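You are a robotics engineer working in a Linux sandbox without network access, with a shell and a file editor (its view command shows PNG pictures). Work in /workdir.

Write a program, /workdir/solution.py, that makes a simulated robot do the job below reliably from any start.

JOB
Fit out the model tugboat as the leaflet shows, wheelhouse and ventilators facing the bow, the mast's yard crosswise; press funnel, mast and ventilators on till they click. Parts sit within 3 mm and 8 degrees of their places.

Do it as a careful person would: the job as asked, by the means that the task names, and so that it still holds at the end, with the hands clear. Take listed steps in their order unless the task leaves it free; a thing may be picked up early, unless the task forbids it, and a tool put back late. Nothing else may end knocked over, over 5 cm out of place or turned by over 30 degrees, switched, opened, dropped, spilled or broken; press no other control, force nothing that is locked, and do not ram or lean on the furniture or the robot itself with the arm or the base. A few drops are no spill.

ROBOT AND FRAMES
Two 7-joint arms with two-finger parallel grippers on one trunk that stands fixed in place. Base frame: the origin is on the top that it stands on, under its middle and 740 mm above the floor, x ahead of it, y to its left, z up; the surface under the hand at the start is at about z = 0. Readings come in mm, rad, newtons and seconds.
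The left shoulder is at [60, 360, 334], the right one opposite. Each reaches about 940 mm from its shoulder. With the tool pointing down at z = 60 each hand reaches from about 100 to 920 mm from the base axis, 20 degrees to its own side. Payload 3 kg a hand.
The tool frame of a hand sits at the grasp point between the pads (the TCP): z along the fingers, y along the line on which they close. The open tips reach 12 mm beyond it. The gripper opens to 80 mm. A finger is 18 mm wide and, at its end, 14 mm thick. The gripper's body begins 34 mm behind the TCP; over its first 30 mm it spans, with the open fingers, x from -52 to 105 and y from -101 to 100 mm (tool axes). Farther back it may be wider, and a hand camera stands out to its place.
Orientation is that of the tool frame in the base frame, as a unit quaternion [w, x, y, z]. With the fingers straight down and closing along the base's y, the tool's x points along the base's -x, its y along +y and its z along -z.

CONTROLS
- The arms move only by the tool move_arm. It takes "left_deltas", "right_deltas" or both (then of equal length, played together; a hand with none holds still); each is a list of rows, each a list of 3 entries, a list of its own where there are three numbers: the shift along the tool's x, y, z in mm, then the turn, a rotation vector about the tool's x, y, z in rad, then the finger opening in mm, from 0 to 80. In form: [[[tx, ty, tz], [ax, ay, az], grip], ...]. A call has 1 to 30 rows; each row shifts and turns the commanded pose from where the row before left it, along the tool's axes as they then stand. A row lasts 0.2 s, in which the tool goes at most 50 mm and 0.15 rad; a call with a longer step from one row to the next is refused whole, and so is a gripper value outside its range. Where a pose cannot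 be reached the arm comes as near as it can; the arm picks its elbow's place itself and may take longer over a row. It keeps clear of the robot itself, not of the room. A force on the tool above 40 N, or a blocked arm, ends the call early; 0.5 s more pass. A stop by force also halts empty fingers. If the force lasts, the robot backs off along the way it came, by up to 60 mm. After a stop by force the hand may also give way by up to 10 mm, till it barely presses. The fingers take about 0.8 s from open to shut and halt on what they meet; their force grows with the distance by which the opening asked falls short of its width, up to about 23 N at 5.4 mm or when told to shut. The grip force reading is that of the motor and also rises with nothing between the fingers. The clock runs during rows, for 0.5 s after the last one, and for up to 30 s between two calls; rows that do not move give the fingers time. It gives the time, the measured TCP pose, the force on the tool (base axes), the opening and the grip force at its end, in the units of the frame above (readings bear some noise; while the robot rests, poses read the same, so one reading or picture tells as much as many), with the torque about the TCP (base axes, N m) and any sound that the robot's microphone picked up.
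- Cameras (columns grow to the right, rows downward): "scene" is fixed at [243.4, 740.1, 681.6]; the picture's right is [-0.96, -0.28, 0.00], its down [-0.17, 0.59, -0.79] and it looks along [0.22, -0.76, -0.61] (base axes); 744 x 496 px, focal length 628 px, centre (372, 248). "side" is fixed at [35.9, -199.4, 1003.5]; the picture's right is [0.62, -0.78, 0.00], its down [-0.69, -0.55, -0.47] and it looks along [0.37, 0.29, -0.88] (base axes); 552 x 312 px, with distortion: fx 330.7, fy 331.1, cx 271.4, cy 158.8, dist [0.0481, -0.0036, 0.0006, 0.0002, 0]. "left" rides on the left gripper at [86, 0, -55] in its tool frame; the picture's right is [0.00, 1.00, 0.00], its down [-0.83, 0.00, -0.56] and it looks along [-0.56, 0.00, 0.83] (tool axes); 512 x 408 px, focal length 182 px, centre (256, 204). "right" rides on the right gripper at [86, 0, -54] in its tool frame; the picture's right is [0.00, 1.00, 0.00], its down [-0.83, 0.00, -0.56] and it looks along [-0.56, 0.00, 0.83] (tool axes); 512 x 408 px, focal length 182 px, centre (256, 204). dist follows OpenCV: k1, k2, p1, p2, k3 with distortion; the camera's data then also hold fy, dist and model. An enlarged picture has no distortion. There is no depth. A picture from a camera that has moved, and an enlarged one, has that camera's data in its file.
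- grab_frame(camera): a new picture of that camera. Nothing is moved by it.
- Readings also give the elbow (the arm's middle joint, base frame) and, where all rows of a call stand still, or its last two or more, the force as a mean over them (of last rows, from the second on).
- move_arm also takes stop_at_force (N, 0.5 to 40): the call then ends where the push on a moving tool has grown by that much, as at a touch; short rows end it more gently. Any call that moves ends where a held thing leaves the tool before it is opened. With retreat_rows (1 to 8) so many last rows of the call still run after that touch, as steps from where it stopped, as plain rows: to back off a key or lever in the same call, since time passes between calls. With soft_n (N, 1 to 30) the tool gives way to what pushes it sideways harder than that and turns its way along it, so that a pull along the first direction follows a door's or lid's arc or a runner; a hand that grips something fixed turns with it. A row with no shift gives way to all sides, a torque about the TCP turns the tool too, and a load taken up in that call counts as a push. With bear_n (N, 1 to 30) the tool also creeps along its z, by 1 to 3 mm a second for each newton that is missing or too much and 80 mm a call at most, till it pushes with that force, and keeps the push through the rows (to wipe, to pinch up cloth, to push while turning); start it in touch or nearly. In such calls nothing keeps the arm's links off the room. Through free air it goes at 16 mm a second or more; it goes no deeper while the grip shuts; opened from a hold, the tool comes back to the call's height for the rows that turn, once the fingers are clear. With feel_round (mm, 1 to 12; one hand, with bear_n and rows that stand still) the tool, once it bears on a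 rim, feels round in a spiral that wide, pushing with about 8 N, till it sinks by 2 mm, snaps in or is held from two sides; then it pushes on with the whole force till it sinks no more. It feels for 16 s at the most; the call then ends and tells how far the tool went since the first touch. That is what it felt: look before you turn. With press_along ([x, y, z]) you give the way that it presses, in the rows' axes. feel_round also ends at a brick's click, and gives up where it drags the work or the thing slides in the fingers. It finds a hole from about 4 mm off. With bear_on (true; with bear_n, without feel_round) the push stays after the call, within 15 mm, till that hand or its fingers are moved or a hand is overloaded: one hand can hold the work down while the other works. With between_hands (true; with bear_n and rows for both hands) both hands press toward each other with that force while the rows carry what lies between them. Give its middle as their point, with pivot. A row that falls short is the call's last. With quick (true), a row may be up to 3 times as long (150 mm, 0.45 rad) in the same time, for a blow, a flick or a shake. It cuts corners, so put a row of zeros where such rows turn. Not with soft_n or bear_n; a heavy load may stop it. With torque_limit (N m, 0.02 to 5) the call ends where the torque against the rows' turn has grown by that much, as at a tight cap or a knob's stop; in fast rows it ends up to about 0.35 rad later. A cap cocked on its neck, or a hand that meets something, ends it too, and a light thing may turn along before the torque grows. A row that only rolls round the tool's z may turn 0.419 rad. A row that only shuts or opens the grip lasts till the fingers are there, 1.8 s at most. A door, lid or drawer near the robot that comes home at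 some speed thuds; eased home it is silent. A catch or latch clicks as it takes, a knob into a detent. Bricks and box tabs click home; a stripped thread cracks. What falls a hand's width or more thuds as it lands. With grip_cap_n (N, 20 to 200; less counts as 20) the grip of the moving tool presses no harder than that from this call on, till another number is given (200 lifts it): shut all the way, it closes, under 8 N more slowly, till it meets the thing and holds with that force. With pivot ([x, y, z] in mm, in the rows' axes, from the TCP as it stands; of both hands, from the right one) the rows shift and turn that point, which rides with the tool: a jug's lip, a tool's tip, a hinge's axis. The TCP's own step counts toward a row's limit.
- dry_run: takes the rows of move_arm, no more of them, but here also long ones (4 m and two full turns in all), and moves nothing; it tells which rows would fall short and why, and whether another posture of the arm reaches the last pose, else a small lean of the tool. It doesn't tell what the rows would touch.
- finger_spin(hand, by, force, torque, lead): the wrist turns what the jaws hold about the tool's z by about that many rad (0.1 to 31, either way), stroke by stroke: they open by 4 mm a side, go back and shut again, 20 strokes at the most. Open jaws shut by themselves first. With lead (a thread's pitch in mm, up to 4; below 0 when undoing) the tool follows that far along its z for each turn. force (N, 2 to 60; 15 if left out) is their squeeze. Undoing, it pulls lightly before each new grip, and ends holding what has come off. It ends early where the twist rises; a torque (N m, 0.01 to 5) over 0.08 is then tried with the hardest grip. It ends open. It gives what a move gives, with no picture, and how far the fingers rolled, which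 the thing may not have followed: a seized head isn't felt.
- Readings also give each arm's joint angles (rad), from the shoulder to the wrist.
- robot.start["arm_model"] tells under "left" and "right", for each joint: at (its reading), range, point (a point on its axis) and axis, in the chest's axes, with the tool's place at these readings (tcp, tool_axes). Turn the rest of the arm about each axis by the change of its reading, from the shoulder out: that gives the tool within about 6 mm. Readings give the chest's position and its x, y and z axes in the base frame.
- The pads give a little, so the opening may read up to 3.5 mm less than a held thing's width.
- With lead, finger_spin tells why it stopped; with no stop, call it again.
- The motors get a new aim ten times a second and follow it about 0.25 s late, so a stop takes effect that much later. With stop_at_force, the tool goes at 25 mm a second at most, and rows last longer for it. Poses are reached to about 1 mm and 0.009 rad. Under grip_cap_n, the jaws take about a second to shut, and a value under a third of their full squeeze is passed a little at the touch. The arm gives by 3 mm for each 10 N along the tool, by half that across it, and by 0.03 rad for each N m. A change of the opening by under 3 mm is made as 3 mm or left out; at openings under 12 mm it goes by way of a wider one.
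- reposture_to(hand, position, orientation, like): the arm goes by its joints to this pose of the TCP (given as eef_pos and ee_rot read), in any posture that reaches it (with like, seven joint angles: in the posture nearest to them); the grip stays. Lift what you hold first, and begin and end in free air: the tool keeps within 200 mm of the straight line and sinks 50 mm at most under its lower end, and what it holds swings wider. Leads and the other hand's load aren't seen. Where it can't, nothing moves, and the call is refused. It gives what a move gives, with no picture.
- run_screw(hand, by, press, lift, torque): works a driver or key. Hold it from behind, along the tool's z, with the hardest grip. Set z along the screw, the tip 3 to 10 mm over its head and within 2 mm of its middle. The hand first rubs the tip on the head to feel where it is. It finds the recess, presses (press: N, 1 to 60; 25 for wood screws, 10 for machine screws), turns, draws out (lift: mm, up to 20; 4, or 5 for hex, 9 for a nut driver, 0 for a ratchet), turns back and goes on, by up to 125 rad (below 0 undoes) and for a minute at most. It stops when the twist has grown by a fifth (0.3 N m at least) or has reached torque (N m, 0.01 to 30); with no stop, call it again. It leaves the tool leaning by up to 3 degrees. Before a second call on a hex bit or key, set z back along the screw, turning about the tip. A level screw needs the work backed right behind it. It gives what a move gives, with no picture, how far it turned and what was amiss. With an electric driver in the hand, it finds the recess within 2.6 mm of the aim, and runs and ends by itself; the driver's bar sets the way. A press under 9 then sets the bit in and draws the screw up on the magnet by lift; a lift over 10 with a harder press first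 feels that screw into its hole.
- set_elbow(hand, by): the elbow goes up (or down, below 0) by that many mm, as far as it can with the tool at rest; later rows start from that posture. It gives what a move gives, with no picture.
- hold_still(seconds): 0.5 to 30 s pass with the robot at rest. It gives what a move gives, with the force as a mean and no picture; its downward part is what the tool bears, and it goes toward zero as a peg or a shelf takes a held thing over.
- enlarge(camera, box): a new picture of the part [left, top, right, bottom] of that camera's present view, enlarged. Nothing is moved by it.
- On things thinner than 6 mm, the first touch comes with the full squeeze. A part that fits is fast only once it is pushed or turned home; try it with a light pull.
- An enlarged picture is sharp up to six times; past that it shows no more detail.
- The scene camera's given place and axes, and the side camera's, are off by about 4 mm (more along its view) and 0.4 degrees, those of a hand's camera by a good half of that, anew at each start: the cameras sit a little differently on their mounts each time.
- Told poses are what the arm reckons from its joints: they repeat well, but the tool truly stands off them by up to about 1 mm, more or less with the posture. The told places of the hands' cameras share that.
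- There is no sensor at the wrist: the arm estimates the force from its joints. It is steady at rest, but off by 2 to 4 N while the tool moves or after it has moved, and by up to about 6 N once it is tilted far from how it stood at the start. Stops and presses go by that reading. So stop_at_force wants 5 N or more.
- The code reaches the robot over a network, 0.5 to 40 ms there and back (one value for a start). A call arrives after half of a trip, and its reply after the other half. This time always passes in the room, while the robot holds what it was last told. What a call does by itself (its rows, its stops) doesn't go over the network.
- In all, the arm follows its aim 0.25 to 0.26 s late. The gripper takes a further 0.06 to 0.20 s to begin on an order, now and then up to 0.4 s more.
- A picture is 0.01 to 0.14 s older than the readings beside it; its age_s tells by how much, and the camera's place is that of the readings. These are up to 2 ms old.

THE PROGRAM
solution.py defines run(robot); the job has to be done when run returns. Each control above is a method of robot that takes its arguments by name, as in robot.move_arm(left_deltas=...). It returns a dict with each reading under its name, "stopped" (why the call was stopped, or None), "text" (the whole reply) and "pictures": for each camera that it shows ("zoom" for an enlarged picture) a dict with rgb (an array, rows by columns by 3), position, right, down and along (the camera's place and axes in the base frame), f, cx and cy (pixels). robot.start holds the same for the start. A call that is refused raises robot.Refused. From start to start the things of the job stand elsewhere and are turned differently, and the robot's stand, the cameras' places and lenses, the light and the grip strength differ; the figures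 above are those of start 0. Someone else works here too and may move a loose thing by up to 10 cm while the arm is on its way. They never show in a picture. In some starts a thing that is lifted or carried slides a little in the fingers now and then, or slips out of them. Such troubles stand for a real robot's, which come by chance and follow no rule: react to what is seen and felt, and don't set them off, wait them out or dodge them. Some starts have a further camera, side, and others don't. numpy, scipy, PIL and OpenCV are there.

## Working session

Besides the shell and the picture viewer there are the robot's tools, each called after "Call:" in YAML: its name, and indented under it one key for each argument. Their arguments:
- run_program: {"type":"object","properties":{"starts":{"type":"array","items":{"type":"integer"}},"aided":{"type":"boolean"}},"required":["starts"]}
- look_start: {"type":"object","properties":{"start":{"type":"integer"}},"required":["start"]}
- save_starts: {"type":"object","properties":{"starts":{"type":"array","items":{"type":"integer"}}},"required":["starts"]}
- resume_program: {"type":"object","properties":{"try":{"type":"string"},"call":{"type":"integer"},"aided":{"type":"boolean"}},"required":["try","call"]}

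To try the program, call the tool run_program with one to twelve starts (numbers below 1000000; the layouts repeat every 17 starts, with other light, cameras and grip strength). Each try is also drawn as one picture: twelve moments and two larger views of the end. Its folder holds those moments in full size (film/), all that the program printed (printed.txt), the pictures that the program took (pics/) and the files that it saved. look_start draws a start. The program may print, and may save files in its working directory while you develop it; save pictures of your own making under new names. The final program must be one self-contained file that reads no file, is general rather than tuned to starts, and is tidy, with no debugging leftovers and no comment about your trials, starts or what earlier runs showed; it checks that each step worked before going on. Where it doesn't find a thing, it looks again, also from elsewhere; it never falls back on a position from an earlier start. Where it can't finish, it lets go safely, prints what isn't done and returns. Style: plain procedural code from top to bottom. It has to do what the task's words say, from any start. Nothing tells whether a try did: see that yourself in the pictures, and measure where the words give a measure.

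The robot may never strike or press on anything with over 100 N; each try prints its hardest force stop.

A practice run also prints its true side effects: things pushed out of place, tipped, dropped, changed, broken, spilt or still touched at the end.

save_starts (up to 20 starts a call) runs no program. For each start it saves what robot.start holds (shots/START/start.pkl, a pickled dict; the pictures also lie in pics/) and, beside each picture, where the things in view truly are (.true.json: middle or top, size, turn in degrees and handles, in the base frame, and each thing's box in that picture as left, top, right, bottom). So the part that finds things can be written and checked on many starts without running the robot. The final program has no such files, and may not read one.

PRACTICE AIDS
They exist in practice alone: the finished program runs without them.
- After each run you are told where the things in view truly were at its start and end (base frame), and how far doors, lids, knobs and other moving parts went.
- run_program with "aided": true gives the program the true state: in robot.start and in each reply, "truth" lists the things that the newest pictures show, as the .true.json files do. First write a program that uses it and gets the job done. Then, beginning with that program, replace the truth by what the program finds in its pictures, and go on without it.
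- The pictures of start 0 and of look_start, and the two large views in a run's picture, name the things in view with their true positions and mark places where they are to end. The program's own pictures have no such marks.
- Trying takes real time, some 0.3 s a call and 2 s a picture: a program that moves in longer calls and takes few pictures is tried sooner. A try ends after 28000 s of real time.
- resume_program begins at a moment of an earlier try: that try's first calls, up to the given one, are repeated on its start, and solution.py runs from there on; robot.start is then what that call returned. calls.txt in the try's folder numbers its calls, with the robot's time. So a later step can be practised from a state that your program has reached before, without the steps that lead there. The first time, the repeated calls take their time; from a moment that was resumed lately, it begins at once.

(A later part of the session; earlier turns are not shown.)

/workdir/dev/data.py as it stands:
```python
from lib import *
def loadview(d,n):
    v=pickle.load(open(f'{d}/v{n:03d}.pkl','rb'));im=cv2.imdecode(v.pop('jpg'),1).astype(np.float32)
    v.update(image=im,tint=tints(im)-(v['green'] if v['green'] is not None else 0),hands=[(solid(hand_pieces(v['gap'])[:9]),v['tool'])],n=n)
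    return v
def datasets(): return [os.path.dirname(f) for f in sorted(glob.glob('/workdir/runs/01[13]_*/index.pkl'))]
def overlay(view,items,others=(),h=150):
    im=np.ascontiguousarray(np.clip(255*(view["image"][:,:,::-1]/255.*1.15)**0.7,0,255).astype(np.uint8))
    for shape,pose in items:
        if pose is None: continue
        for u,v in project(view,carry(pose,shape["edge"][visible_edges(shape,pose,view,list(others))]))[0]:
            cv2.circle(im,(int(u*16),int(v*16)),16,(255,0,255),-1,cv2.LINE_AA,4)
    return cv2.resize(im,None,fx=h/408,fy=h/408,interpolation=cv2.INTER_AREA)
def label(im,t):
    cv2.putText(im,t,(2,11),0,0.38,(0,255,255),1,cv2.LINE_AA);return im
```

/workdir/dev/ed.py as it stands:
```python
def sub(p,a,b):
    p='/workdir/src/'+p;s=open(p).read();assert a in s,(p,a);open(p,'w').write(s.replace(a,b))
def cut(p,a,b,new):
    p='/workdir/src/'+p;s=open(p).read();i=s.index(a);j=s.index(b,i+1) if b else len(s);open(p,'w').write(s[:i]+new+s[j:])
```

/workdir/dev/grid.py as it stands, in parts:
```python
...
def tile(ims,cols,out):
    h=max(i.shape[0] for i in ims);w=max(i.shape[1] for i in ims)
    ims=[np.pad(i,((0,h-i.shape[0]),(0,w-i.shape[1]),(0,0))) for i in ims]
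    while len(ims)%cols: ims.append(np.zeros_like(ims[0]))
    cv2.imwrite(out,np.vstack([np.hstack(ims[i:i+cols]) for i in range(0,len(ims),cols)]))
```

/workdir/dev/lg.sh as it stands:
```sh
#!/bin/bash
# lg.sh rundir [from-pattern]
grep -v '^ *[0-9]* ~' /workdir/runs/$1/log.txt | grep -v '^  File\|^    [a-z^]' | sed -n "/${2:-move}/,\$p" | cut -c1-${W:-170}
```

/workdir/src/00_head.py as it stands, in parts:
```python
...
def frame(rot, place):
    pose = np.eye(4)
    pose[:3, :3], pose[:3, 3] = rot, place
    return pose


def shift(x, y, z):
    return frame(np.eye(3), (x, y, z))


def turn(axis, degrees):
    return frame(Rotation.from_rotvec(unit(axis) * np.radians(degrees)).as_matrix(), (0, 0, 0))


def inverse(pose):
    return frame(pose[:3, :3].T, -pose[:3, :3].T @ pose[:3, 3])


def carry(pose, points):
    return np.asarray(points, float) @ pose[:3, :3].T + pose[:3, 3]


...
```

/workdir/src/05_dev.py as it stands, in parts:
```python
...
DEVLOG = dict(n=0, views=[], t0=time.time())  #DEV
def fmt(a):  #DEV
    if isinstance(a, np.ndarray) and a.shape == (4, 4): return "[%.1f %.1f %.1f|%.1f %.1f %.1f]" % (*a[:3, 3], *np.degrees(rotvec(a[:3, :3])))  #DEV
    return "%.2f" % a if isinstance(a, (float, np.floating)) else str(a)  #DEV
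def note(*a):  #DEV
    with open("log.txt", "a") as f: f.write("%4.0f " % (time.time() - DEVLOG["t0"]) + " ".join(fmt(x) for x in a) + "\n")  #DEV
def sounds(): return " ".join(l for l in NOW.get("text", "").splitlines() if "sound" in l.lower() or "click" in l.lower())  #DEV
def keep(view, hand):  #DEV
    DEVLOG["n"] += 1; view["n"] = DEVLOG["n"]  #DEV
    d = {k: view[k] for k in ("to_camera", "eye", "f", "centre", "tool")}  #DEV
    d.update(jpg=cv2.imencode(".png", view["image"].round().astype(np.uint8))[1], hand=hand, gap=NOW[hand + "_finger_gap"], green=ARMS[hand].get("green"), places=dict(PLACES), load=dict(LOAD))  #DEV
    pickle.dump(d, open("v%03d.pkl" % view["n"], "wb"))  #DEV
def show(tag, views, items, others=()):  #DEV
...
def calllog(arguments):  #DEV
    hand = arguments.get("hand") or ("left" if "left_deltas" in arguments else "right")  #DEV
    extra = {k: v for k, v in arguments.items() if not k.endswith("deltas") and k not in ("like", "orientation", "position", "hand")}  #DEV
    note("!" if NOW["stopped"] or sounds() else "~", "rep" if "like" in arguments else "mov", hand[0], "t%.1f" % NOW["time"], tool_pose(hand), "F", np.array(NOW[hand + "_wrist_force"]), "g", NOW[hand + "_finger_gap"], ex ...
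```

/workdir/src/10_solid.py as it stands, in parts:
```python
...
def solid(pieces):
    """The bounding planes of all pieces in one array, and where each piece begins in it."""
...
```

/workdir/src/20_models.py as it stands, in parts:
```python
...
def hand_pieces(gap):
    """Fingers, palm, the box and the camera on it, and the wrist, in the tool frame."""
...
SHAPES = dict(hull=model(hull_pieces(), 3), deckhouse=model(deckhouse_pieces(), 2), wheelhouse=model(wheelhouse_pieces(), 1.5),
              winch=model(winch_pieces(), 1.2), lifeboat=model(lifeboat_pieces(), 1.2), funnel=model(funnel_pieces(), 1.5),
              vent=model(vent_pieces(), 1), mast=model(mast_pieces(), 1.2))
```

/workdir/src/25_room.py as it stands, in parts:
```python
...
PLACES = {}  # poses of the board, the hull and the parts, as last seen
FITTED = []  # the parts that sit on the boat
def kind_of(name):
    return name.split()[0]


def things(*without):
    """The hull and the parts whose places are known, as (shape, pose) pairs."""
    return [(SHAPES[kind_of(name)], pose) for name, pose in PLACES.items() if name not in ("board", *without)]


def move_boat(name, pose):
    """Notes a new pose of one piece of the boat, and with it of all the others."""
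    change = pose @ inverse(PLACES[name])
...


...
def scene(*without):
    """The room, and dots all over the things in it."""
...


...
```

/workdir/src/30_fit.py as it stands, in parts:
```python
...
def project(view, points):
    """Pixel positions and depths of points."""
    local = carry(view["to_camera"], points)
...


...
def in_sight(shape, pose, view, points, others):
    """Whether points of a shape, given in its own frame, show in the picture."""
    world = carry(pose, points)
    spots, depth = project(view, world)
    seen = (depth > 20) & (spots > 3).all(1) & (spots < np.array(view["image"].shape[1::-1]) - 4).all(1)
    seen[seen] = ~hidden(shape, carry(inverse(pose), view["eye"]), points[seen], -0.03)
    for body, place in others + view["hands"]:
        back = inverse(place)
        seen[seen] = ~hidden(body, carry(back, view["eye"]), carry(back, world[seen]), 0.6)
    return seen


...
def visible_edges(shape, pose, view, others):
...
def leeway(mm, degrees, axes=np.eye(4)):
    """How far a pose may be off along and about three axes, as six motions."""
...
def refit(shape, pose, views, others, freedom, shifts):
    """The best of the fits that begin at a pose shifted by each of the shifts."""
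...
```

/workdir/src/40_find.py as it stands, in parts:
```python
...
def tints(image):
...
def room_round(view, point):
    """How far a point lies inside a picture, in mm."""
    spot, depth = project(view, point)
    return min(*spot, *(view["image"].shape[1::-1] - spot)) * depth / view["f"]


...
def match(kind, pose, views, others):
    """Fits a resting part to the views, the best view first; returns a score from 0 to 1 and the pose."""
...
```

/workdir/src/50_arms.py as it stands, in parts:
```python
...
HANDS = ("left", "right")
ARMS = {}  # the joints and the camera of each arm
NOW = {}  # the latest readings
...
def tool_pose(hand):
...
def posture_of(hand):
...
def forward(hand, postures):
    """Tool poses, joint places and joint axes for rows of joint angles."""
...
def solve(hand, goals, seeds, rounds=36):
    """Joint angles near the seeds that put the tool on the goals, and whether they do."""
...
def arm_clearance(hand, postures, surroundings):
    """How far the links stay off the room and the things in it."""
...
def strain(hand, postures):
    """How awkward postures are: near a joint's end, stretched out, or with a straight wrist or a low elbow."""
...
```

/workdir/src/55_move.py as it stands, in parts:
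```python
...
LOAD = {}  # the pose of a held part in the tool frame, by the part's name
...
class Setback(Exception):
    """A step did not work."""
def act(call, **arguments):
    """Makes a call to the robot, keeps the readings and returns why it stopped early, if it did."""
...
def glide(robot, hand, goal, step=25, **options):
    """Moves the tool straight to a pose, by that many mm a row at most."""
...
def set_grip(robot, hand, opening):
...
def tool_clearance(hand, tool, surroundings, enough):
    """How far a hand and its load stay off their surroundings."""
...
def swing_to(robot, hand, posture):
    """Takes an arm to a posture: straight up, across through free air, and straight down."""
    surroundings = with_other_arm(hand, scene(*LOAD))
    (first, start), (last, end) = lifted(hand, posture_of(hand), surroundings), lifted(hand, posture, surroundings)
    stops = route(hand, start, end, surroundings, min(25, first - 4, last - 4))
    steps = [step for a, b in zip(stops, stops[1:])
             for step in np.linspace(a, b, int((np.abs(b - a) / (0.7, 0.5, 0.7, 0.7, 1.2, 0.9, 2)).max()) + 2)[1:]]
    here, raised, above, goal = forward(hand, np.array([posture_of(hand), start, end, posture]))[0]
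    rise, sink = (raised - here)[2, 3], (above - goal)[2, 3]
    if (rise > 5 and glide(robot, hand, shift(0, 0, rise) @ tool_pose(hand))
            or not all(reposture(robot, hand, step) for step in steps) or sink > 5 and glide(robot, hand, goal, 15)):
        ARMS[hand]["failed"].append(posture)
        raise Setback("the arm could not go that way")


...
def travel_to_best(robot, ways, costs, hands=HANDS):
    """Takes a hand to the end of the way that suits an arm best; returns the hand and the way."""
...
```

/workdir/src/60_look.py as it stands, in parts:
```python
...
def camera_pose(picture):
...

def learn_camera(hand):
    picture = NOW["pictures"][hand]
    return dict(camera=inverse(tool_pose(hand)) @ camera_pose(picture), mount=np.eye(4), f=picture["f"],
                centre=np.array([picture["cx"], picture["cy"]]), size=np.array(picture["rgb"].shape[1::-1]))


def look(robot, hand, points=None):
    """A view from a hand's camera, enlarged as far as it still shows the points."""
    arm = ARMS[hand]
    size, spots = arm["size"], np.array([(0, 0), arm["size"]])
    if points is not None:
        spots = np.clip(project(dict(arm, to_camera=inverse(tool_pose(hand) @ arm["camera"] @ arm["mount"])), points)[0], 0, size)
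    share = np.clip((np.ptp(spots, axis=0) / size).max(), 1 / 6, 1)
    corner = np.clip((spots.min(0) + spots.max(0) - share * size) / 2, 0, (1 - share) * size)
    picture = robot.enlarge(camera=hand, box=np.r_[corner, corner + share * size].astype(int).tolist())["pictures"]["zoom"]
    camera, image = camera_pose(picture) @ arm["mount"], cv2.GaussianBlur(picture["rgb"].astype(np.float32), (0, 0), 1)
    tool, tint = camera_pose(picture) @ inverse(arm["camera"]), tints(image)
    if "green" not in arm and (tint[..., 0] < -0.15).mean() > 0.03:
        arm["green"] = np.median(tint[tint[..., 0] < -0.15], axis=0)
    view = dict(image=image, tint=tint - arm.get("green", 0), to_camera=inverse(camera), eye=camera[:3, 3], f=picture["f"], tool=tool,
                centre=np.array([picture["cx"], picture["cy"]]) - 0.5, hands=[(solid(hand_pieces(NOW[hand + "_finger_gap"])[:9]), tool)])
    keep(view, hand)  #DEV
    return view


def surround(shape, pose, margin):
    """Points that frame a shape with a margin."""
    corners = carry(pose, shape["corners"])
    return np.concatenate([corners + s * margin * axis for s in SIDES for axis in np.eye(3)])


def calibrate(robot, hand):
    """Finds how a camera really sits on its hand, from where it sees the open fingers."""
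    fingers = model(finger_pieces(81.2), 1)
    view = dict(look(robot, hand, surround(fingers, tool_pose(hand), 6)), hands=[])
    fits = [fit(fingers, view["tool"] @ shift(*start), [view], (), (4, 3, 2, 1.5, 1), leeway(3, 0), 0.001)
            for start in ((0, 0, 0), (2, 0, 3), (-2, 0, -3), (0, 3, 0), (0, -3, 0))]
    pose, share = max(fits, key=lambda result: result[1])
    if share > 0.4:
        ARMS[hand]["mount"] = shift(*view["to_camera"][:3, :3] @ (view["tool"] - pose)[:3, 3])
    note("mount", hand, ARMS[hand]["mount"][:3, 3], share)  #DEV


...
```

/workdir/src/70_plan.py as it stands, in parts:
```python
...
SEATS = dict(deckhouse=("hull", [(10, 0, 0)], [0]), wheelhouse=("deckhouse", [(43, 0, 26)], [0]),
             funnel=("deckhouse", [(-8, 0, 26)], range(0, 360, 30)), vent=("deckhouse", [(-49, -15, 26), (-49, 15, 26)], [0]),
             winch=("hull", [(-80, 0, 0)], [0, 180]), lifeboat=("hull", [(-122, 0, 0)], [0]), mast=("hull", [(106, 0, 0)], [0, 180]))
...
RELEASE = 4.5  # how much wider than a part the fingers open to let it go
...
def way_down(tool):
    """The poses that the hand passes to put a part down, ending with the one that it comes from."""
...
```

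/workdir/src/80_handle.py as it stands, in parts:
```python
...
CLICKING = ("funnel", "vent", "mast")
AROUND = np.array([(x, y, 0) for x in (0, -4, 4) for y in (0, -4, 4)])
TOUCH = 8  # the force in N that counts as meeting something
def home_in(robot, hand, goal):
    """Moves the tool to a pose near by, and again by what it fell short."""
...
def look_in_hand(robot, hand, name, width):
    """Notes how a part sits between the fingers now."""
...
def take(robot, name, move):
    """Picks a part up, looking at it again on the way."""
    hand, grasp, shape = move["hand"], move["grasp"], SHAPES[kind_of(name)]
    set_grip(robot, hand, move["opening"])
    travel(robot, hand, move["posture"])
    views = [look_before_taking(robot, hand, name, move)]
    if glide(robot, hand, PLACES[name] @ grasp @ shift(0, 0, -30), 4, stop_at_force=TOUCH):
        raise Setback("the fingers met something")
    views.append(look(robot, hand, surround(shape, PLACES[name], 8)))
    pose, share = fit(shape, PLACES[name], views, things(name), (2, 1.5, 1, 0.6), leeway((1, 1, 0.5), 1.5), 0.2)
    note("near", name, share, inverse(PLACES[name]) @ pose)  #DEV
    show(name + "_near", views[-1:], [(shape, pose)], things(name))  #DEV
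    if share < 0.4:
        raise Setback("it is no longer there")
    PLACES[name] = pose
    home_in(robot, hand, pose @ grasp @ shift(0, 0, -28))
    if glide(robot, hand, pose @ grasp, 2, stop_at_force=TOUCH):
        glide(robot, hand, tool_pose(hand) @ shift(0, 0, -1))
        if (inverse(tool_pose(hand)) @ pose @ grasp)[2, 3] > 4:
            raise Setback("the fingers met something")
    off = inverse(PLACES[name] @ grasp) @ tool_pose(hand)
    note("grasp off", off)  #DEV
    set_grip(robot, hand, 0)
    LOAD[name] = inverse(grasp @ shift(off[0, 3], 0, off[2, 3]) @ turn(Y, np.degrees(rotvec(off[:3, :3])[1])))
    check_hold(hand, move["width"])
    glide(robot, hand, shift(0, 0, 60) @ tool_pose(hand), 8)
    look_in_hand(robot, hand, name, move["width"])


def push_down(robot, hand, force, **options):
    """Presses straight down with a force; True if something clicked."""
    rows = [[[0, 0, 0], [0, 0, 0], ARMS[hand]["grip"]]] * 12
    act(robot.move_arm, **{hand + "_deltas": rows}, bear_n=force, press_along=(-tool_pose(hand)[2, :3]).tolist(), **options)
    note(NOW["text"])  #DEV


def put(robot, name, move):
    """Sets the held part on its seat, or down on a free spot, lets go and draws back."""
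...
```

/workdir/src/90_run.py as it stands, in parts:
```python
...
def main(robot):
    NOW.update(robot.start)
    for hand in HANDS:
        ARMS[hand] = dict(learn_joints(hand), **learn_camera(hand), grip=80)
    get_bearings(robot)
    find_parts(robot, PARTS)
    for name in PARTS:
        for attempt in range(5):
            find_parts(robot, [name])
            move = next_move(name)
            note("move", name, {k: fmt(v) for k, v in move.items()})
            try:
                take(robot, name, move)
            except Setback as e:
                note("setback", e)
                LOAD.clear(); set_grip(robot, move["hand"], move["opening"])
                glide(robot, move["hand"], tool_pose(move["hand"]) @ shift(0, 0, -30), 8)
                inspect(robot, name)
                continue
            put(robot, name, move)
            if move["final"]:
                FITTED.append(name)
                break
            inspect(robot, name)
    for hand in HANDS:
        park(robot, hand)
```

View /tmp/m.png

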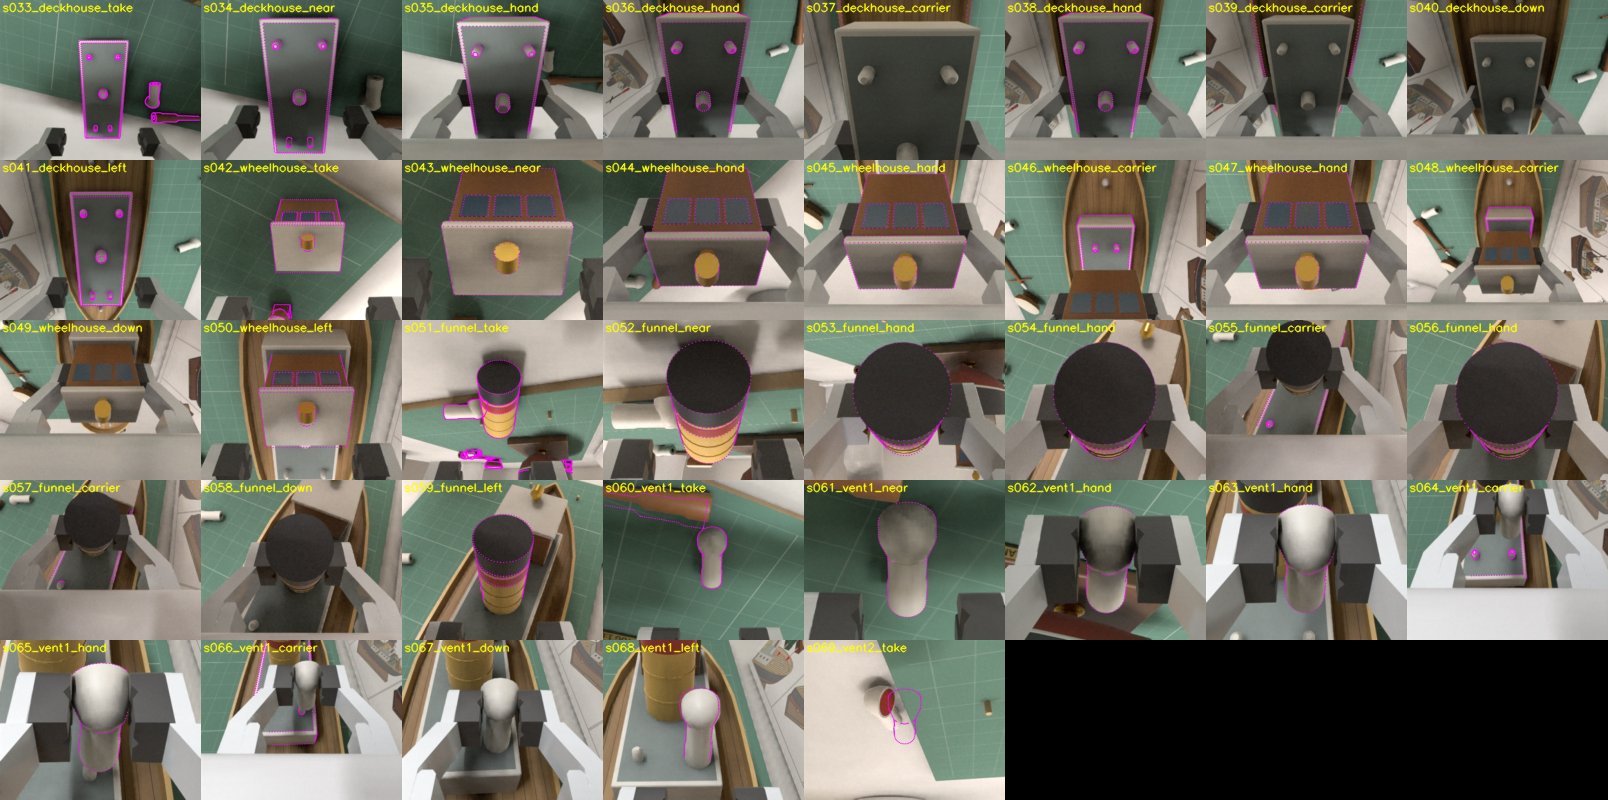

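```bash
cd /workdir; grep -n -i 'click\|sound\|heard' runs/015_start*/log.txt | cut -c1-300 | head; sed -n '/^ 416 time/,/pressed 12/p' runs/015_start0/log.txt | cut -c1-700 | grep -v '^left\|^right\|^chest'; grep 't320.2\|t252.8' runs/015_start0/log.txt | cut -c100-900; grep 'bear_n' runs/015_start0/log.txt | cut -c1-100;  sed -n '/^ 518 time/,/felt/p' runs/015_start0/log.txt | cut -c1-700 | grep -v '^left\|^right\|^chest'
```

```text
runs/015_start0/log.txt:226:heard: snap
runs/015_start0/log.txt:369:heard: snap
runs/015_start2/log.txt:338:heard: snap
 416 time: 255.7
 416 pressed 12 [ 1.13 -0.99  2.71]
e': 8} stopped in row 9 (left hand): the force on the tool changed by as much as was asked; the commanded pose now lies on the row's line, as far along as the tool got 
 'press_along': [-0.9927980309552704, -0.025016945221447484, 0.11715896117294936], 'feel_round': 4} stopped in row 12 (right hand): it sank and bears again, or is held from two sides; the commanded pose is now the measured one 
 416 ~ mov l t255.7 [411.0 -10.4 140.5|-65.7 -98.8 -43.6] F [-1.9  2.8 11.4] g 27.00 {'bear_n': 12, 
 422 ~ mov l t258.6 [411.0 -10.6 139.7|-65.5 -98.7 -43.6] F [-1.3  3.5 20.2] g 27.00 {'bear_n': 20, 
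 428 ~ mov l t261.6 [411.1 -10.8 139.7|-65.5 -98.6 -43.6] F [-3.   5.5 28.7] g 27.00 {'bear_n': 28, 
 518 ! mov r t320.2 [424.1 -54.7 130.8|-75.0 -73.3 -70.5] F [ 2.  -2.2  4.3] g 16.00 {'bear_n': 10, 
 525 ~ mov r t323.1 [424.5 -53.9 130.5|-74.9 -73.2 -70.8] F [ 1.7 -1.7 11.9] g 16.00 {'bear_n': 12, 
 532 ~ mov r t326.1 [424.4 -53.5 129.2|-74.6 -72.9 -71.0] F [ 2.6 -0.5 19.5] g 16.00 {'bear_n': 20, 
 540 ~ mov r t329.0 [424.7 -53.2 127.7|-74.6 -73.2 -70.9] F [ 0.6 -2.4 30.2] g 16.00 {'bear_n': 28, 
 518 time: 320.2
the right tool went since the first touch: [-2.0, -1.7, -7.8]
stopped in row 12 (right hand): it sank and bears again, or is held from two sides; the commanded pose is now the measured one
 518 felt [-1.73 -1.13 -3.27]
```

```bash
cd /workdir; for f in 015_start0:226 015_start0:369 015_start2:338; do d=${f%:*}; n=${f#*:}; sed -n "$((n-22)),$((n+3))p" runs/$d/log.txt | grep -v '^left\|^right\|^chest' | cut -c1-130; echo; done; python3 - <<'E'
import re
t=open('/workdir/runs/015_start0/log.txt').read()
i=t.index('heard: snap');print(t[i-900:i+100])
E
dev/lg.sh 015_start2 'move deck' | grep -v '^[a-z]' | cut -c1-150 | sed -n 4,24p
```

```text
 422 time: 258.6
heard: snap
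 422 pressed 20 [ 1.13 -1.19  1.91]
 428 ~ mov l t261.6 [411.1 -10.8 139.7|-65.5 -98.6 -43.6] F [-3.   5.5 28.7] g 27.00 {'bear_n': 28, 'press_along': [-0.91589499532
 428 time: 261.6

 532 time: 326.1
heard: snap
 532 pressed 20 [-1.43  0.07 -4.87]
 540 ~ mov r t329.0 [424.7 -53.2 127.7|-74.6 -73.2 -70.9] F [ 0.6 -2.4 30.2] g 16.00 {'bear_n': 28, 'press_along': [-0.99553174619
 540 time: 329.0

 620 time: 376.3
heard: snap
 620 pressed 20 [-0.04 -0.28 -1.11]
 626 ~ mov r t379.2 [360.7 -59.6 137.4|-55.7 -96.4 -38.4] F [-1.6 -3.2 27.9] g 26.60 {'bear_n': 28, 'press_along': [-0.94865465045
 626 time: 379.2

56263, 0.40392599661259143]}  
 422 time: 258.6
left_eef_pos: [411.0, -10.6, 139.7]
left_ee_rot: [-0.452, 0.463, 0.697, 0.308]
left_wrist_force: [-1.3, 3.5, 20.2]
left_mean force: [-1.33, 3.73, 19.01]
left_moment: [-0.13, 0.13, -0.12]
left_finger_gap: 27.0
left_grip_force: 23.5
left_joint angles: [0.927, 0.887, 0.002, 1.339, -0.265, 2.047, -0.216]
left_elbow: [237.9, 122.1, 470.1]
right_eef_pos: [305.0, -410.8, 529.9]
right_ee_rot: [-0.001, -0.001, 1.0, 0.002]
right_wrist_force: [0.3, -1.5, -0.1]
right_mean force: [0.3, -1.38, -0.07]
right_moment: [0.24, 0.12, 0.37]
right_finger_gap: 56.6
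right_grip_force: 0.1
right_joint angles: [-0.194, -0.922, -0.007, 2.321, -0.002, 1.744, -0.199]
right_elbow: [-138.0, -322.0, 591.2]
left joints allow a turn about the tool's z of: [4.014, -3.142]
chest position: [0.1, -0.1, 334.0]
chest axes: [[1.0, 0.0, 0.0003], [0.0, 1.0, 0.0], [-0.0003, 0.0, 1.0]]
heard: snap
 422 pressed 20 [ 1.13 -1.19  1.91]
 428 ~ mov l t261.6 [411.1 -10.8 139.7|-65.5 -98.6 -
 230 before taking vent 2 0.79 0.49 [-0.0 0.8 -0.8|0.1 -0.0 -0.0]
 235 near deckhouse 0.83 [-0.2 0.1 -0.1|0.4 0.2 0.0]
 236 home_in [-0.1 0.2 0.1|-0.0 0.3 -0.1]
 241 grasp off [0.7 -0.1 0.7|0.1 -0.3 -0.0]
 249 in hand deckhouse 0.89 [0.3 -0.1 0.2|0.0 -0.2 -0.1] 0.89 [-5.4 0.1 16.2|-0.2 158.2 -0.0] [-5.4 0.1 16.2|-0.2 158.2 -0.0]
 262 in hand deckhouse 0.89 [0.1 -0.0 0.0|-0.1 0.1 0.0] 0.89 [-5.6 0.1 16.2|-0.1 158.1 0.1] [-5.6 0.1 16.2|-0.1 158.1 0.1]
 262 carrier hull 0.34 [3.3 4.9 -0.1|0.0 -0.0 -0.9]
 268 home_in [0.1 0.5 -0.4|0.2 0.2 -0.1]
 269 in hand deckhouse 0.88 [-0.1 0.0 0.1|-0.1 0.1 -0.1] 0.88 [-5.5 0.0 16.1|-0.2 158.0 0.2] [-5.5 0.0 16.1|-0.2 158.0 0.2]
 270 carrier hull 0.24 [-2.0 -1.0 -1.1|-0.0 0.1 -1.8]
 275 home_in [-0.2 -0.2 -0.6|0.3 0.0 0.0]
 278 ! mov l t175.5 [356.2 -45.6 100.7|112.4 -117.7 21.9] F [0.4 1.  1.1] g 51.80 {'stop_at_force': 8} stopped in row 5 (left hand): the force on the 
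 278 down [0.14 0.57 8.82]
 297 ! mov l t186.1 [357.7 -47.4 97.0|108.6 -116.8 24.2] F [0.9 0.6 2.1] g 51.80 {'bear_n': 10, 'press_along': [-0.37354059143360296, 0.00166803836488
 297 time: 186.1
 297 felt [ 1.64 -1.23  5.12]
 304 move wheelhouse {'cost': '1.38', 'grasp': '[0.4 0.0 20.9|-0.0 -158.8 -0.0]', 'width': '40', 'opening': '54', 'goal': '[358.1 -4.1 100.9|-0.1 0.0 
 310 before taking wheelhouse 0.84 0.77 [0.6 -0.0 0.0|-0.0 0.0 0.0]
 310 before taking lifeboat 0.85 0.78 [-0.2 -0.1 -0.0|0.0 0.0 -0.1]
 314 near wheelhouse 0.88 [-0.0 -0.1 -0.3|-0.3 -0.2 -0.0]
 314 home_in [-0.1 0.3 -0.0|-0.2 -0.1 -0.1]
```

```bash
cd /workdir/dev; export OMP_NUM_THREADS=1 OPENBLAS_NUM_THREADS=1
cat > t1.py <<'E'
from data import *
import json
for s in (0,2):
    S=pickle.load(open(f'/workdir/shots/{s}/start.pkl','rb'));NOW.update(S)
    for h in HANDS: print(s,h,fmt(inverse(tool_pose(h))@camera_pose(S['pictures'][h])),S['pictures'][h]['position'],S[h+'_eef_pos'])
print(S.keys(),S['pictures']['left'].keys())
E
python3 t1.py; cd ../runs/014_start0; grep -B1 -A1 'mount' log.txt | cut -c1-100; python3 - <<'E'
import pickle,numpy as np
for n in (1,2,3,4,5,8,17,18,33,34):
    v=pickle.load(open(f'v{n:03d}.pkl','rb'));print(n,v['hand'],v['tool'][:3,3].round(1),v['eye'].round(1))
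E
grep '~' log.txt | cut -c1-70 | sed -n '7,22p'
```

```text
0 left [86.8 1.0 -54.3|-26.9 -26.8 87.1] [558.6 252.  385.9] [645.3, 251.0, 331.4]
0 right [84.7 -1.0 -55.1|-26.9 -26.7 87.1] [ 446.7 -149.7  348. ] [531.3, -149.0, 292.7]
2 left [86.4 1.4 -53.9|-26.8 -26.9 87.1] [417.1 199.3 364.1] [503.5, 197.9, 310.2]
2 right [85.0 -1.1 -55.5|-26.9 -26.8 87.1] [ 499.  -225.1  439.4] [584.0, -224.0, 383.9]
dict_keys(['stopped', 'text', 'time', 'left_eef_pos', 'left_ee_rot', 'left_wrist_force', 'left_moment', 'left_finger_gap', 'left_grip_force', 'left_joint angles', 'left_elbow', 'right_eef_pos', 'right_ee_rot', 'right_wrist_force', 'right_moment', 'right_finger_gap', 'right_grip_force', 'right_joint angles', 'right_elbow', 'chest position', 'chest axes', 'pictures', 'arm_model']) dict_keys(['position', 'right', 'down', 'along', 'f', 'cx', 'cy', 'age_s', 'rgb'])
  10 ~ rep l t8.5 [339.4 60.0 334.9|-0.2 -170.0 -0.2] F [-1.2 -0.1 -0.8] g 80.20   
  11 mount left [ 0.51  1.44 -2.49] 0.55
  12 board [354.91  -7.62   0.  ] -0.00 hull 314.30 [408.06  -6.75  76.  ] 0.00 0.65
--
  22 ~ rep r t17.8 [339.6 -59.9 335.2|-0.3 -170.0 -0.0] F [ 1.1 -2.5 -0.2] g 80.20   
  23 mount right [-0.77  0.98  2.32] 0.52
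  24 board [354.52  -7.84   0.  ] 0.00 hull 313.48 [407.65  -8.19  76.  ] -0.00 0.65
1 left [339.8  60.  334.6] [263.8  61.2 403.2]
2 left [339.9  60.  334.5] [264.3  61.7 406.1]
3 right [339.1 -59.3 335.6] [265.2 -59.7 404.5]
4 right [339.7 -60.1 334.8] [267.6 -61.3 402.1]
5 right [ 396.4 -277.8  310.4] [ 337.  -279.1  389.1]
8 right [395.6 -97.5 310.6] [336.3 -98.5 389.3]
17 left [241.1  34.5 142.3] [198.4  79.6 225.9]
18 left [298.3  92.  142.9] [255.5 136.4 226.9]
33 right [230.3  87.7  94.4] [298.1 106.8 163.3]
34 right [241.7  88.8  52.4] [310.  108.6 120.7]
  14 ~ rep l t10.6 [370.4 257.5 374.3|-0.2 -175.5 2.8] F [-1.1 -0.4 -1
  15 ~ rep l t11.9 [304.6 410.3 380.1|-0.2 -179.9 0.5] F [0.4 1.5 0.5]
  17 ~ mov l t13.4 [304.7 408.8 530.0|0.2 179.8 0.2] F [-2.2  2.6 -1.1
  18 ~ mov r t14.7 [305.2 -410.1 379.7|0.2 -180.0 -0.2] F [-1.1 -1.1  
  20 ~ rep r t16.3 [371.5 -257.0 373.4|0.7 -175.6 -2.6] F [ 0.4 -0.8 -
  22 ~ rep r t17.8 [339.6 -59.9 335.2|-0.3 -170.0 -0.0] F [ 1.1 -2.5 -
  27 ~ rep r t20.2 [396.7 -278.2 310.1|-0.2 -160.1 0.2] F [0.6 0.8 1.1
  30 ~ rep r t21.8 [396.1 -97.2 310.0|-0.3 -160.1 0.7] F [ 1.4 -2.2 -0
  35 ~ rep r t23.5 [385.4 -280.1 369.6|0.7 -170.6 -5.5] F [0.8 0.1 0.7
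  36 ~ rep r t25.1 [304.8 -410.0 380.4|0.2 -180.0 -0.0] F [ 1.7  0.3 -
  38 ~ mov r t26.4 [304.3 -410.1 529.6|-0.2 179.9 0.0] F [ 1.7 -0.6 -0
  39 ~ mov l t27.8 [305.5 408.6 379.6|0.2 179.9 0.7] F [0.4 0.  0.5] g
  41 ~ rep l t29.3 [358.9 345.7 357.2|-0.0 -170.2 1.7] F [-0.5  0.3 -1
  43 ~ rep l t30.7 [396.8 262.3 309.9|0.2 -160.1 -0.2] F [ 0.1  1.8 -1
  46 ~ rep l t32.4 [396.5 82.1 310.3|0.2 -160.1 -0.2] F [-0.3  2.  -2.
  62 ~ rep l t41.3 [242.1 35.0 142.9|-62.1 -148.9 -10.8] F [-1.4  1.6 
```

```bash
cd /workdir/dev; export OMP_NUM_THREADS=1 OPENBLAS_NUM_THREADS=1
cat > t1.py <<'E'
from data import *
import re
for d in ('015_start0','015_start2'):
    d='/workdir/runs/'+d;L=[]
    for l in open(d+'/log.txt'):
        m=re.match(r' *\d+ [~!] (\w+) (\w) t\S+ \[(.*?)\|(.*?)\]',l)
        if m: L.append((m[2],frame(Rotation.from_rotvec(np.radians([float(x) for x in m[4].split()])).as_matrix(),[float(x) for x in m[3].split()]),m[1]))
    for h in HANDS:
        A=[];B=[]
        for f in sorted(glob.glob(d+'/v*.pkl')):
            v=pickle.load(open(f,'rb'))
            if v['hand']!=h: continue
            T=min((x[1] for x in L if x[0]==h[0]),key=lambda T:np.linalg.norm((T-v['tool'])[:3,3])+99*np.abs((T-v['tool'])[:3,:3]).max())
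            A.append(np.c_[np.eye(3),T[:3,:3]]);B.append((v['tool']-T)[:3,3])
        A=np.array(A);B=np.array(B);x=np.linalg.lstsq(A.reshape(-1,6),B.ravel(),rcond=None)[0]
        print(d[-2:],h,len(B),'world',x[:3].round(2),'tool',x[3:].round(2),'rms',np.sqrt((B**2).mean(0)).round(2),'->',np.sqrt(((B-A@x)**2).mean(0)).round(2))
E
python3 t1.py
```

```text
t0 left 37 world [-0.95  1.04 -0.28] tool [-1.04 -1.06  0.03] rms [1.69 0.93 0.66] -> [0.2  0.15 0.15]
t0 right 34 world [ 1.22 -0.58  0.67] tool [1.41 0.71 0.57] rms [1.27 1.06 1.02] -> [0.25 0.35 0.51]
t2 left 40 world [-0.55  1.53  0.78] tool [-1.06 -1.47  0.46] rms [0.87 1.28 0.13] -> [0.1  0.15 0.13]
t2 right 40 world [ 0.96 -1.1   1.01] tool [0.52 1.11 1.1 ] rms [1.12 1.28 0.81] -> [0.34 0.49 0.26]
```

```bash
cd /workdir/dev; export OMP_NUM_THREADS=1 OPENBLAS_NUM_THREADS=1
sed -i "s/B.append((v\['tool'\]-T)\[:3,3\])/B.append(np.degrees(rotvec(v['tool'][:3,:3]@T[:3,:3].T)))/" t1.py; python3 t1.py
python3 - <<'E'
import pickle,glob
E
grep -n 'reposture\|enlarge' ../runs/015_start0/calls.txt | head -3; ls ../runs/*/ | grep -i 'pkl' | grep -v '^v[0-9]' | sort | uniq -c
```

```text
t0 left 37 world [ 0.07 -0.06 -0.07] tool [ 0.06  0.11 -0.05] rms [0.15 0.09 0.06] -> [0.05 0.05 0.05]
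t0 right 34 world [ 0.08 -0.05 -0.04] tool [ 0.14  0.04 -0.01] rms [0.12 0.11 0.06] -> [0.07 0.05 0.04]
t2 left 40 world [ 0.04 -0.02 -0.24] tool [ 0.05  0.08 -0.22] rms [0.09 0.07 0.05] -> [0.05 0.05 0.05]
t2 right 40 world [ 0.05 -0.01 -0.04] tool [ 0.05  0.05 -0.05] rms [0.09 0.09 0.09] -> [0.07 0.05 0.08]
2:2 2.4 s reposture_to
3:3 4.4 s reposture_to
4:4 5.6 s reposture_to
      3 fingers.pkl
      1 hand.pkl
     13 index.pkl
      1 parts.pkl
      3 places.pkl
     17 survey.pkl
      1 views.pkl
```

```bash
cd /workdir; grep -A3 'pressed 28\|263 down' runs/015_start0/log.txt | grep '~' | cut -c1-110; grep -B2 'pressed 28\|263 down\|340 down' runs/015_start0/log.txt | grep '~' | cut -c1-110;  grep -A2 '340 down' runs/015_start0/log.txt | cut -c1-110; grep -B4 -A1 '340 down' runs/015_start0/log.txt | cut -c1-110 | head -3
```

```text
 266 ~ mov r t164.6 [410.0 -2.1 89.9|121.4 -121.8 11.1] F [ 0.4 -0.9  1.4] g 56.60   
 267 ~ mov r t166.6 [410.1 7.0 139.4|121.4 -121.8 11.1] F [ 0.7 -2.3 -1. ] g 56.60   
 432 ~ mov l t263.4 [411.0 -10.8 139.5|-65.7 -98.7 -43.6] F [-0.5  1.5 -1.8] g 33.10   
 434 ~ mov l t265.4 [427.1 -51.4 150.2|-65.6 -98.8 -43.4] F [ 1.8  0.5 -1.4] g 33.10   
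 544 ~ mov r t331.7 [424.3 -53.9 128.4|-74.5 -73.2 -70.9] F [ 2.4 -1.5  2. ] g 22.00   
 548 ~ mov r t333.7 [421.0 -100.9 128.7|-75.1 -74.0 -70.3] F [-0.9  6.6 13.7] g 22.00   
 263 ~ mov r t163.2 [409.8 -2.1 91.8|121.4 -121.8 11.1] F [-0.5 -1.2  4.1] g 51.70 {'stop_at_force': 8}  
 340 ~ mov l t210.6 [409.0 41.9 120.3|-127.1 -126.9 -1.1] F [1.7 0.2 1.4] g 39.90 {'stop_at_force': 8}  
 340 down [ 0.95 -0.3  -0.53]
 343 ~ mov l t212.4 [409.1 41.8 120.2|-127.2 -127.2 -1.1] F [-1.9  1.5 -1. ] g 44.80   
 345 ~ mov l t214.3 [407.7 42.3 168.6|-127.2 -127.2 -1.1] F [ 0.8  1.3 -0.5] g 44.80   
 334 carrier deckhouse 0.91 [0.1 0.2 -0.1|0.0 -0.2 0.0]
 335 ~ mov l t208.0 [407.9 41.9 132.8|-127.6 -126.2 -1.1] F [-0.5 -1.3 -0.6] g 39.90   
 335 home_in [-0.3 -0.2 0.0|0.0 0.2 0.5]
```

```bash
cd /workdir/dev; export OMP_NUM_THREADS=1 OPENBLAS_NUM_THREADS=1
python3 - <<'E'
from ed import *
sub('30_fit.py','''(spots < np.array(view["image"].shape[1::-1]) - 4).all(1)''','''(spots < view["size"] - 4).all(1)''')
sub('40_find.py','''*(view["image"].shape[1::-1] - spot))''','''*(view["size"] - spot))''')
cut('60_look.py','def learn_camera','def surround','''def learn_camera(hand):
    picture = NOW["pictures"][hand]
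    return dict(camera=inverse(tool_pose(hand)) @ camera_pose(picture), f=picture["f"],
                centre=np.array([picture["cx"], picture["cy"]]), size=np.array(picture["rgb"].shape[1::-1]))


def view_from(hand, tool):
    """What a hand's camera takes in with the tool in a pose, without the picture."""
    arm = ARMS[hand]
    camera, fingers = tool @ arm["camera"], solid(hand_pieces(NOW[hand + "_finger_gap"])[:9])
    return dict(to_camera=inverse(camera), eye=camera[:3, 3], f=arm["f"], centre=arm["centre"], size=arm["size"],
                tool=tool, hands=[(fingers, tool)])


def look(robot, hand, points=None):
    """A view from a hand's camera, enlarged as far as it still shows the points."""
    arm = ARMS[hand]
    size, spots = arm["size"], np.array([(0, 0), arm["size"]])
    if points is not None:
        spots = np.clip(project(view_from(hand, tool_pose(hand)), points)[0], 0, size)
    share = np.clip((np.ptp(spots, axis=0) / size).max(), 1 / 6, 1)
    corner = np.clip((spots.min(0) + spots.max(0) - share * size) / 2, 0, (1 - share) * size)
    reply = robot.enlarge(camera=hand, box=np.r_[corner, corner + share * size].astype(int).tolist())
    if DEVLOG["n"] < 1: note(list(reply), reply["text"])  #DEV
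    NOW.update(reply)
    picture = NOW["pictures"]["zoom"]
    image = cv2.GaussianBlur(picture["rgb"].astype(np.float32), (0, 0), 1)
    tool, tint = frame(camera_pose(picture)[:3, :3] @ arm["camera"][:3, :3].T, tool_pose(hand)[:3, 3]), tints(image)
    if "green" not in arm and (tint[..., 0] < -0.15).mean() > 0.03:
        arm["green"] = np.median(tint[tint[..., 0] < -0.15], axis=0)
    view = dict(view_from(hand, tool), image=image, tint=tint - arm.get("green", 0), f=picture["f"],
                centre=np.array([picture["cx"], picture["cy"]]) - 0.5, size=np.array(image.shape[1::-1]))
    keep(view, hand)  #DEV
    return view


''')
sub('60_look.py','''        ARMS[hand]["mount"] = shift(*view["to_camera"][:3, :3] @ (view["tool"] - pose)[:3, 3])
    note("mount", hand, ARMS[hand]["mount"][:3, 3], share)  #DEV''','''        ARMS[hand]["camera"] = inverse(pose) @ view["tool"] @ ARMS[hand]["camera"]
    note("mount", hand, ARMS[hand]["camera"][:3, 3], share)  #DEV''')
sub('55_move.py','or sink > 5 and glide(robot, hand, goal, 15)):','or glide(robot, hand, goal, 15)):')
sub('55_move.py','''    here, raised, above, goal = forward(hand, np.array([posture_of(hand), start, end, posture]))[0]
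    rise, sink = (raised - here)[2, 3], (above - goal)[2, 3]
''','''    here, raised, goal = forward(hand, np.array([posture_of(hand), start, posture]))[0]
    rise = (raised - here)[2, 3]
''')
cut('05_dev.py','def sounds','def keep','''def sounds(): return " ".join(l for l in NOW.get("text", "").splitlines() if l.startswith("heard"))  #DEV
''')
sub('05_dev.py','"centre", "tool")','"centre", "tool", "size")')
sub('05_dev.py','''if k not in ("like",''','''if k not in ("press_along", "like",''') if 0 else None
sub('05_dev.py','''k not in ("like",''','''k not in ("press_along", "like",''')
sub('05_dev.py','''NOW["stopped"] or "", sounds())''','''(NOW["stopped"] or "").replace("stopped in ", "")[:95], sounds())''')
cut('80_handle.py','def push_down',None,'''def look_at_seat(robot, hand, name, carrier, seat, views):
    """Adds a view of what a part is to go on, as far as the part leaves it open, and notes where that is."""
    shape, others = SHAPES[carrier], things(name, carrier)
    points = open_edges(hand, tool_pose(hand), name, carrier, seat)
    view = look(robot, hand, np.r_[points - 8, points + 8] if len(points) else None)
    view["hands"].append((SHAPES[kind_of(name)], view["tool"] @ LOAD[name]))
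    views.append(view)
    pose, share = refit(shape, PLACES[carrier], views, others, leeway((2, 2, 0.7), (0.2, 0.2, 1)), AROUND[:1] if views[1:] else AROUND)
    note("carrier", carrier, share, inverse(PLACES[carrier]) @ pose)  #DEV
    show(name + "_carrier", views[-1:], [(shape, pose)], others)  #DEV
    if share < 0.45:
        raise Setback("the boat is not where it was seen")
    move_boat(carrier, pose)


def open_edges(hand, tool, name, carrier, seat):
    """The points on a carrier's edges near a seat that the camera sees past the held part."""
    shape, others = SHAPES[carrier], things(name, carrier) + [(SHAPES[kind_of(name)], tool @ LOAD[name])]
    points = shape["edge"][visible_edges(shape, PLACES[carrier], view_from(hand, tool), others)]
    away = np.linalg.norm(points - seat[:3, 3], axis=1)
    return carry(PLACES[carrier], points[(away < 75) | (away.argsort().argsort() < 100)])


def can_glide(hand, goal, margin):
    """Whether the arm can take the tool straight to a pose near by."""
    tools, surroundings = np.array([shift(*part * (goal - tool_pose(hand))[:3, 3]) @ tool_pose(hand) for part in (0.5, 1)]), scene(*LOAD)
    postures, reached = solve(hand, tools, np.tile(posture_of(hand), (2, 1)), 14)
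    return (reached.all() and np.isfinite(strain(hand, postures)).all() and arm_clearance(hand, postures, surroundings).min() > 15
            and all(tool_clearance(hand, tool, surroundings, margin) >= margin for tool in tools))


def line_up(robot, hand, name, carrier, seat, width):
    """From above a seat, looks at the boat and the held part and brings the part just over its pegs."""
    above, views = tool_pose(hand), []
    asides = [shift(*carry(turn(Z, angle), (60, 0, 10))) @ above for angle in range(0, 360, 45)]
    asides.sort(key=lambda tool: -(np.linalg.norm(open_edges(hand, tool, name, carrier, seat) - (PLACES[carrier] @ seat)[:3, 3], axis=1) < 90).sum())
    for aside in islice((tool for tool in asides if can_glide(hand, tool, 12)), 1):
        glide(robot, hand, aside, 15)
        look_at_seat(robot, hand, name, carrier, seat, views)
        glide(robot, hand, above, 15)
    for rise in (18, 12):
        look_in_hand(robot, hand, name, width)
        look_at_seat(robot, hand, name, carrier, seat, views)
        home_in(robot, hand, shift(0, 0, rise) @ PLACES[carrier] @ seat @ inverse(LOAD[name]))


def push_down(robot, hand, force, **options):
    """Presses straight down with a force; True if something clicked."""
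    rows = [[[0, 0, 0], [0, 0, 0], ARMS[hand]["grip"]]] * 12
    act(robot.move_arm, **{hand + "_deltas": rows}, bear_n=force, press_along=(-tool_pose(hand)[2, :3]).tolist(), **options)
    return clicked()


def clicked():
    return any(line.startswith("heard") and ("snap" in line or "click" in line) for line in NOW["text"].splitlines())


def press_on(robot, hand, name, goal, feel):
    """Lowers the held part onto its pegs; True if it went home, with a click where there has to be one."""
    glide(robot, hand, shift(0, 0, -2) @ goal, 1.5, stop_at_force=TOUCH)
    note("down", (tool_pose(hand) - goal)[:3, 3])  #DEV
    click = clicked()
    if (tool_pose(hand) - goal)[2, 3] > (2.5 if feel else 5.5):
        click = push_down(robot, hand, 10, feel_round=3)
        note("felt", (tool_pose(hand) - goal)[:3, 3])  #DEV
    if kind_of(name) not in CLICKING:
        return (tool_pose(hand) - goal)[2, 3] < 2.5
    click = click or (tool_pose(hand) - goal)[2, 3] < 5.5 and any(push_down(robot, hand, force) for force in (14, 19, 24, 30))
    note("pressed", click, (tool_pose(hand) - goal)[:3, 3])  #DEV
    return click


def let_go(robot, hand, name, goal):
    """Opens the fingers and draws the hand back the way that was planned."""
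    PLACES[name] = goal @ LOAD.pop(name)
    set_grip(robot, hand, NOW[hand + "_finger_gap"] + 1 + RELEASE)
    glide(robot, hand, goal, 5)
    glide(robot, hand, goal @ shift(0, 0, -50), 8)


def put_on(robot, name, move):
    """Carries the held part to its seat and puts it on."""
    hand, carrier = move["hand"], SEATS[kind_of(name)][0]
    seat = inverse(PLACES[carrier]) @ move["goal"]
    travel_to_best(robot, [way_down(move["goal"] @ inverse(LOAD[name]))], 0, [hand])
    for attempt in range(3):
        line_up(robot, hand, name, carrier, seat, move["width"])
        goal = PLACES[carrier] @ seat @ inverse(LOAD[name])
        home = press_on(robot, hand, name, goal, attempt > 0)
        show(name + "_down", [look(robot, hand, surround(SHAPES[kind_of(name)], PLACES[carrier] @ seat, 20))], [])  #DEV
        if home:
            return let_go(robot, hand, name, goal)
        glide(robot, hand, shift(0, 0, 50) @ tool_pose(hand), 8)
    raise Setback("it does not go on")


def put_down(robot, hand, name, pose):
    """Carries the held part to a pose on the ground and sets it down there."""
    travel_to_best(robot, [way_down(pose @ inverse(LOAD[name]))], 0, [hand])
    look_in_hand(robot, hand, name, NOW[hand + "_finger_gap"])
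    goal = pose @ inverse(LOAD[name])
    glide(robot, hand, shift(0, 0, 10) @ goal, 8, stop_at_force=TOUCH) or glide(robot, hand, shift(0, 0, -1.5) @ goal, 1.5, stop_at_force=6)
    let_go(robot, hand, name, max(goal, tool_pose(hand), key=lambda tool: tool[2, 3]))


''')
sub('90_run.py','''            put(robot, name, move)
            if move["final"]:
                FITTED.append(name)
                break
''','''            if move["final"]:
                put_on(robot, name, move)
                show(name + "_left", [look(robot, move["hand"], surround(SHAPES[kind_of(name)], PLACES[name], 20))], [(SHAPES[kind_of(name)], PLACES[name])], things(name))  #DEV
                FITTED.append(name)
                break
            put_down(robot, move["hand"], name, move["goal"])
''')
sub('90_run.py','''            note("move",''','''            if not move: note("NO MOVE", name); break
            note("move",''')
sub('80_handle.py','''    set_grip(robot, hand, 0)
''','''    show(name + "_open", [look(robot, hand, surround(shape, pose, 8))], [(shape, pose)], things(name))  #DEV
    set_grip(robot, hand, 0)
''')
E
sed -i "s/v.update(image=im,/v.update(size=np.array(im.shape[1::-1]),image=im,/" data.py
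cd ..; ./build.sh
```

```text
1478 solution.py
```

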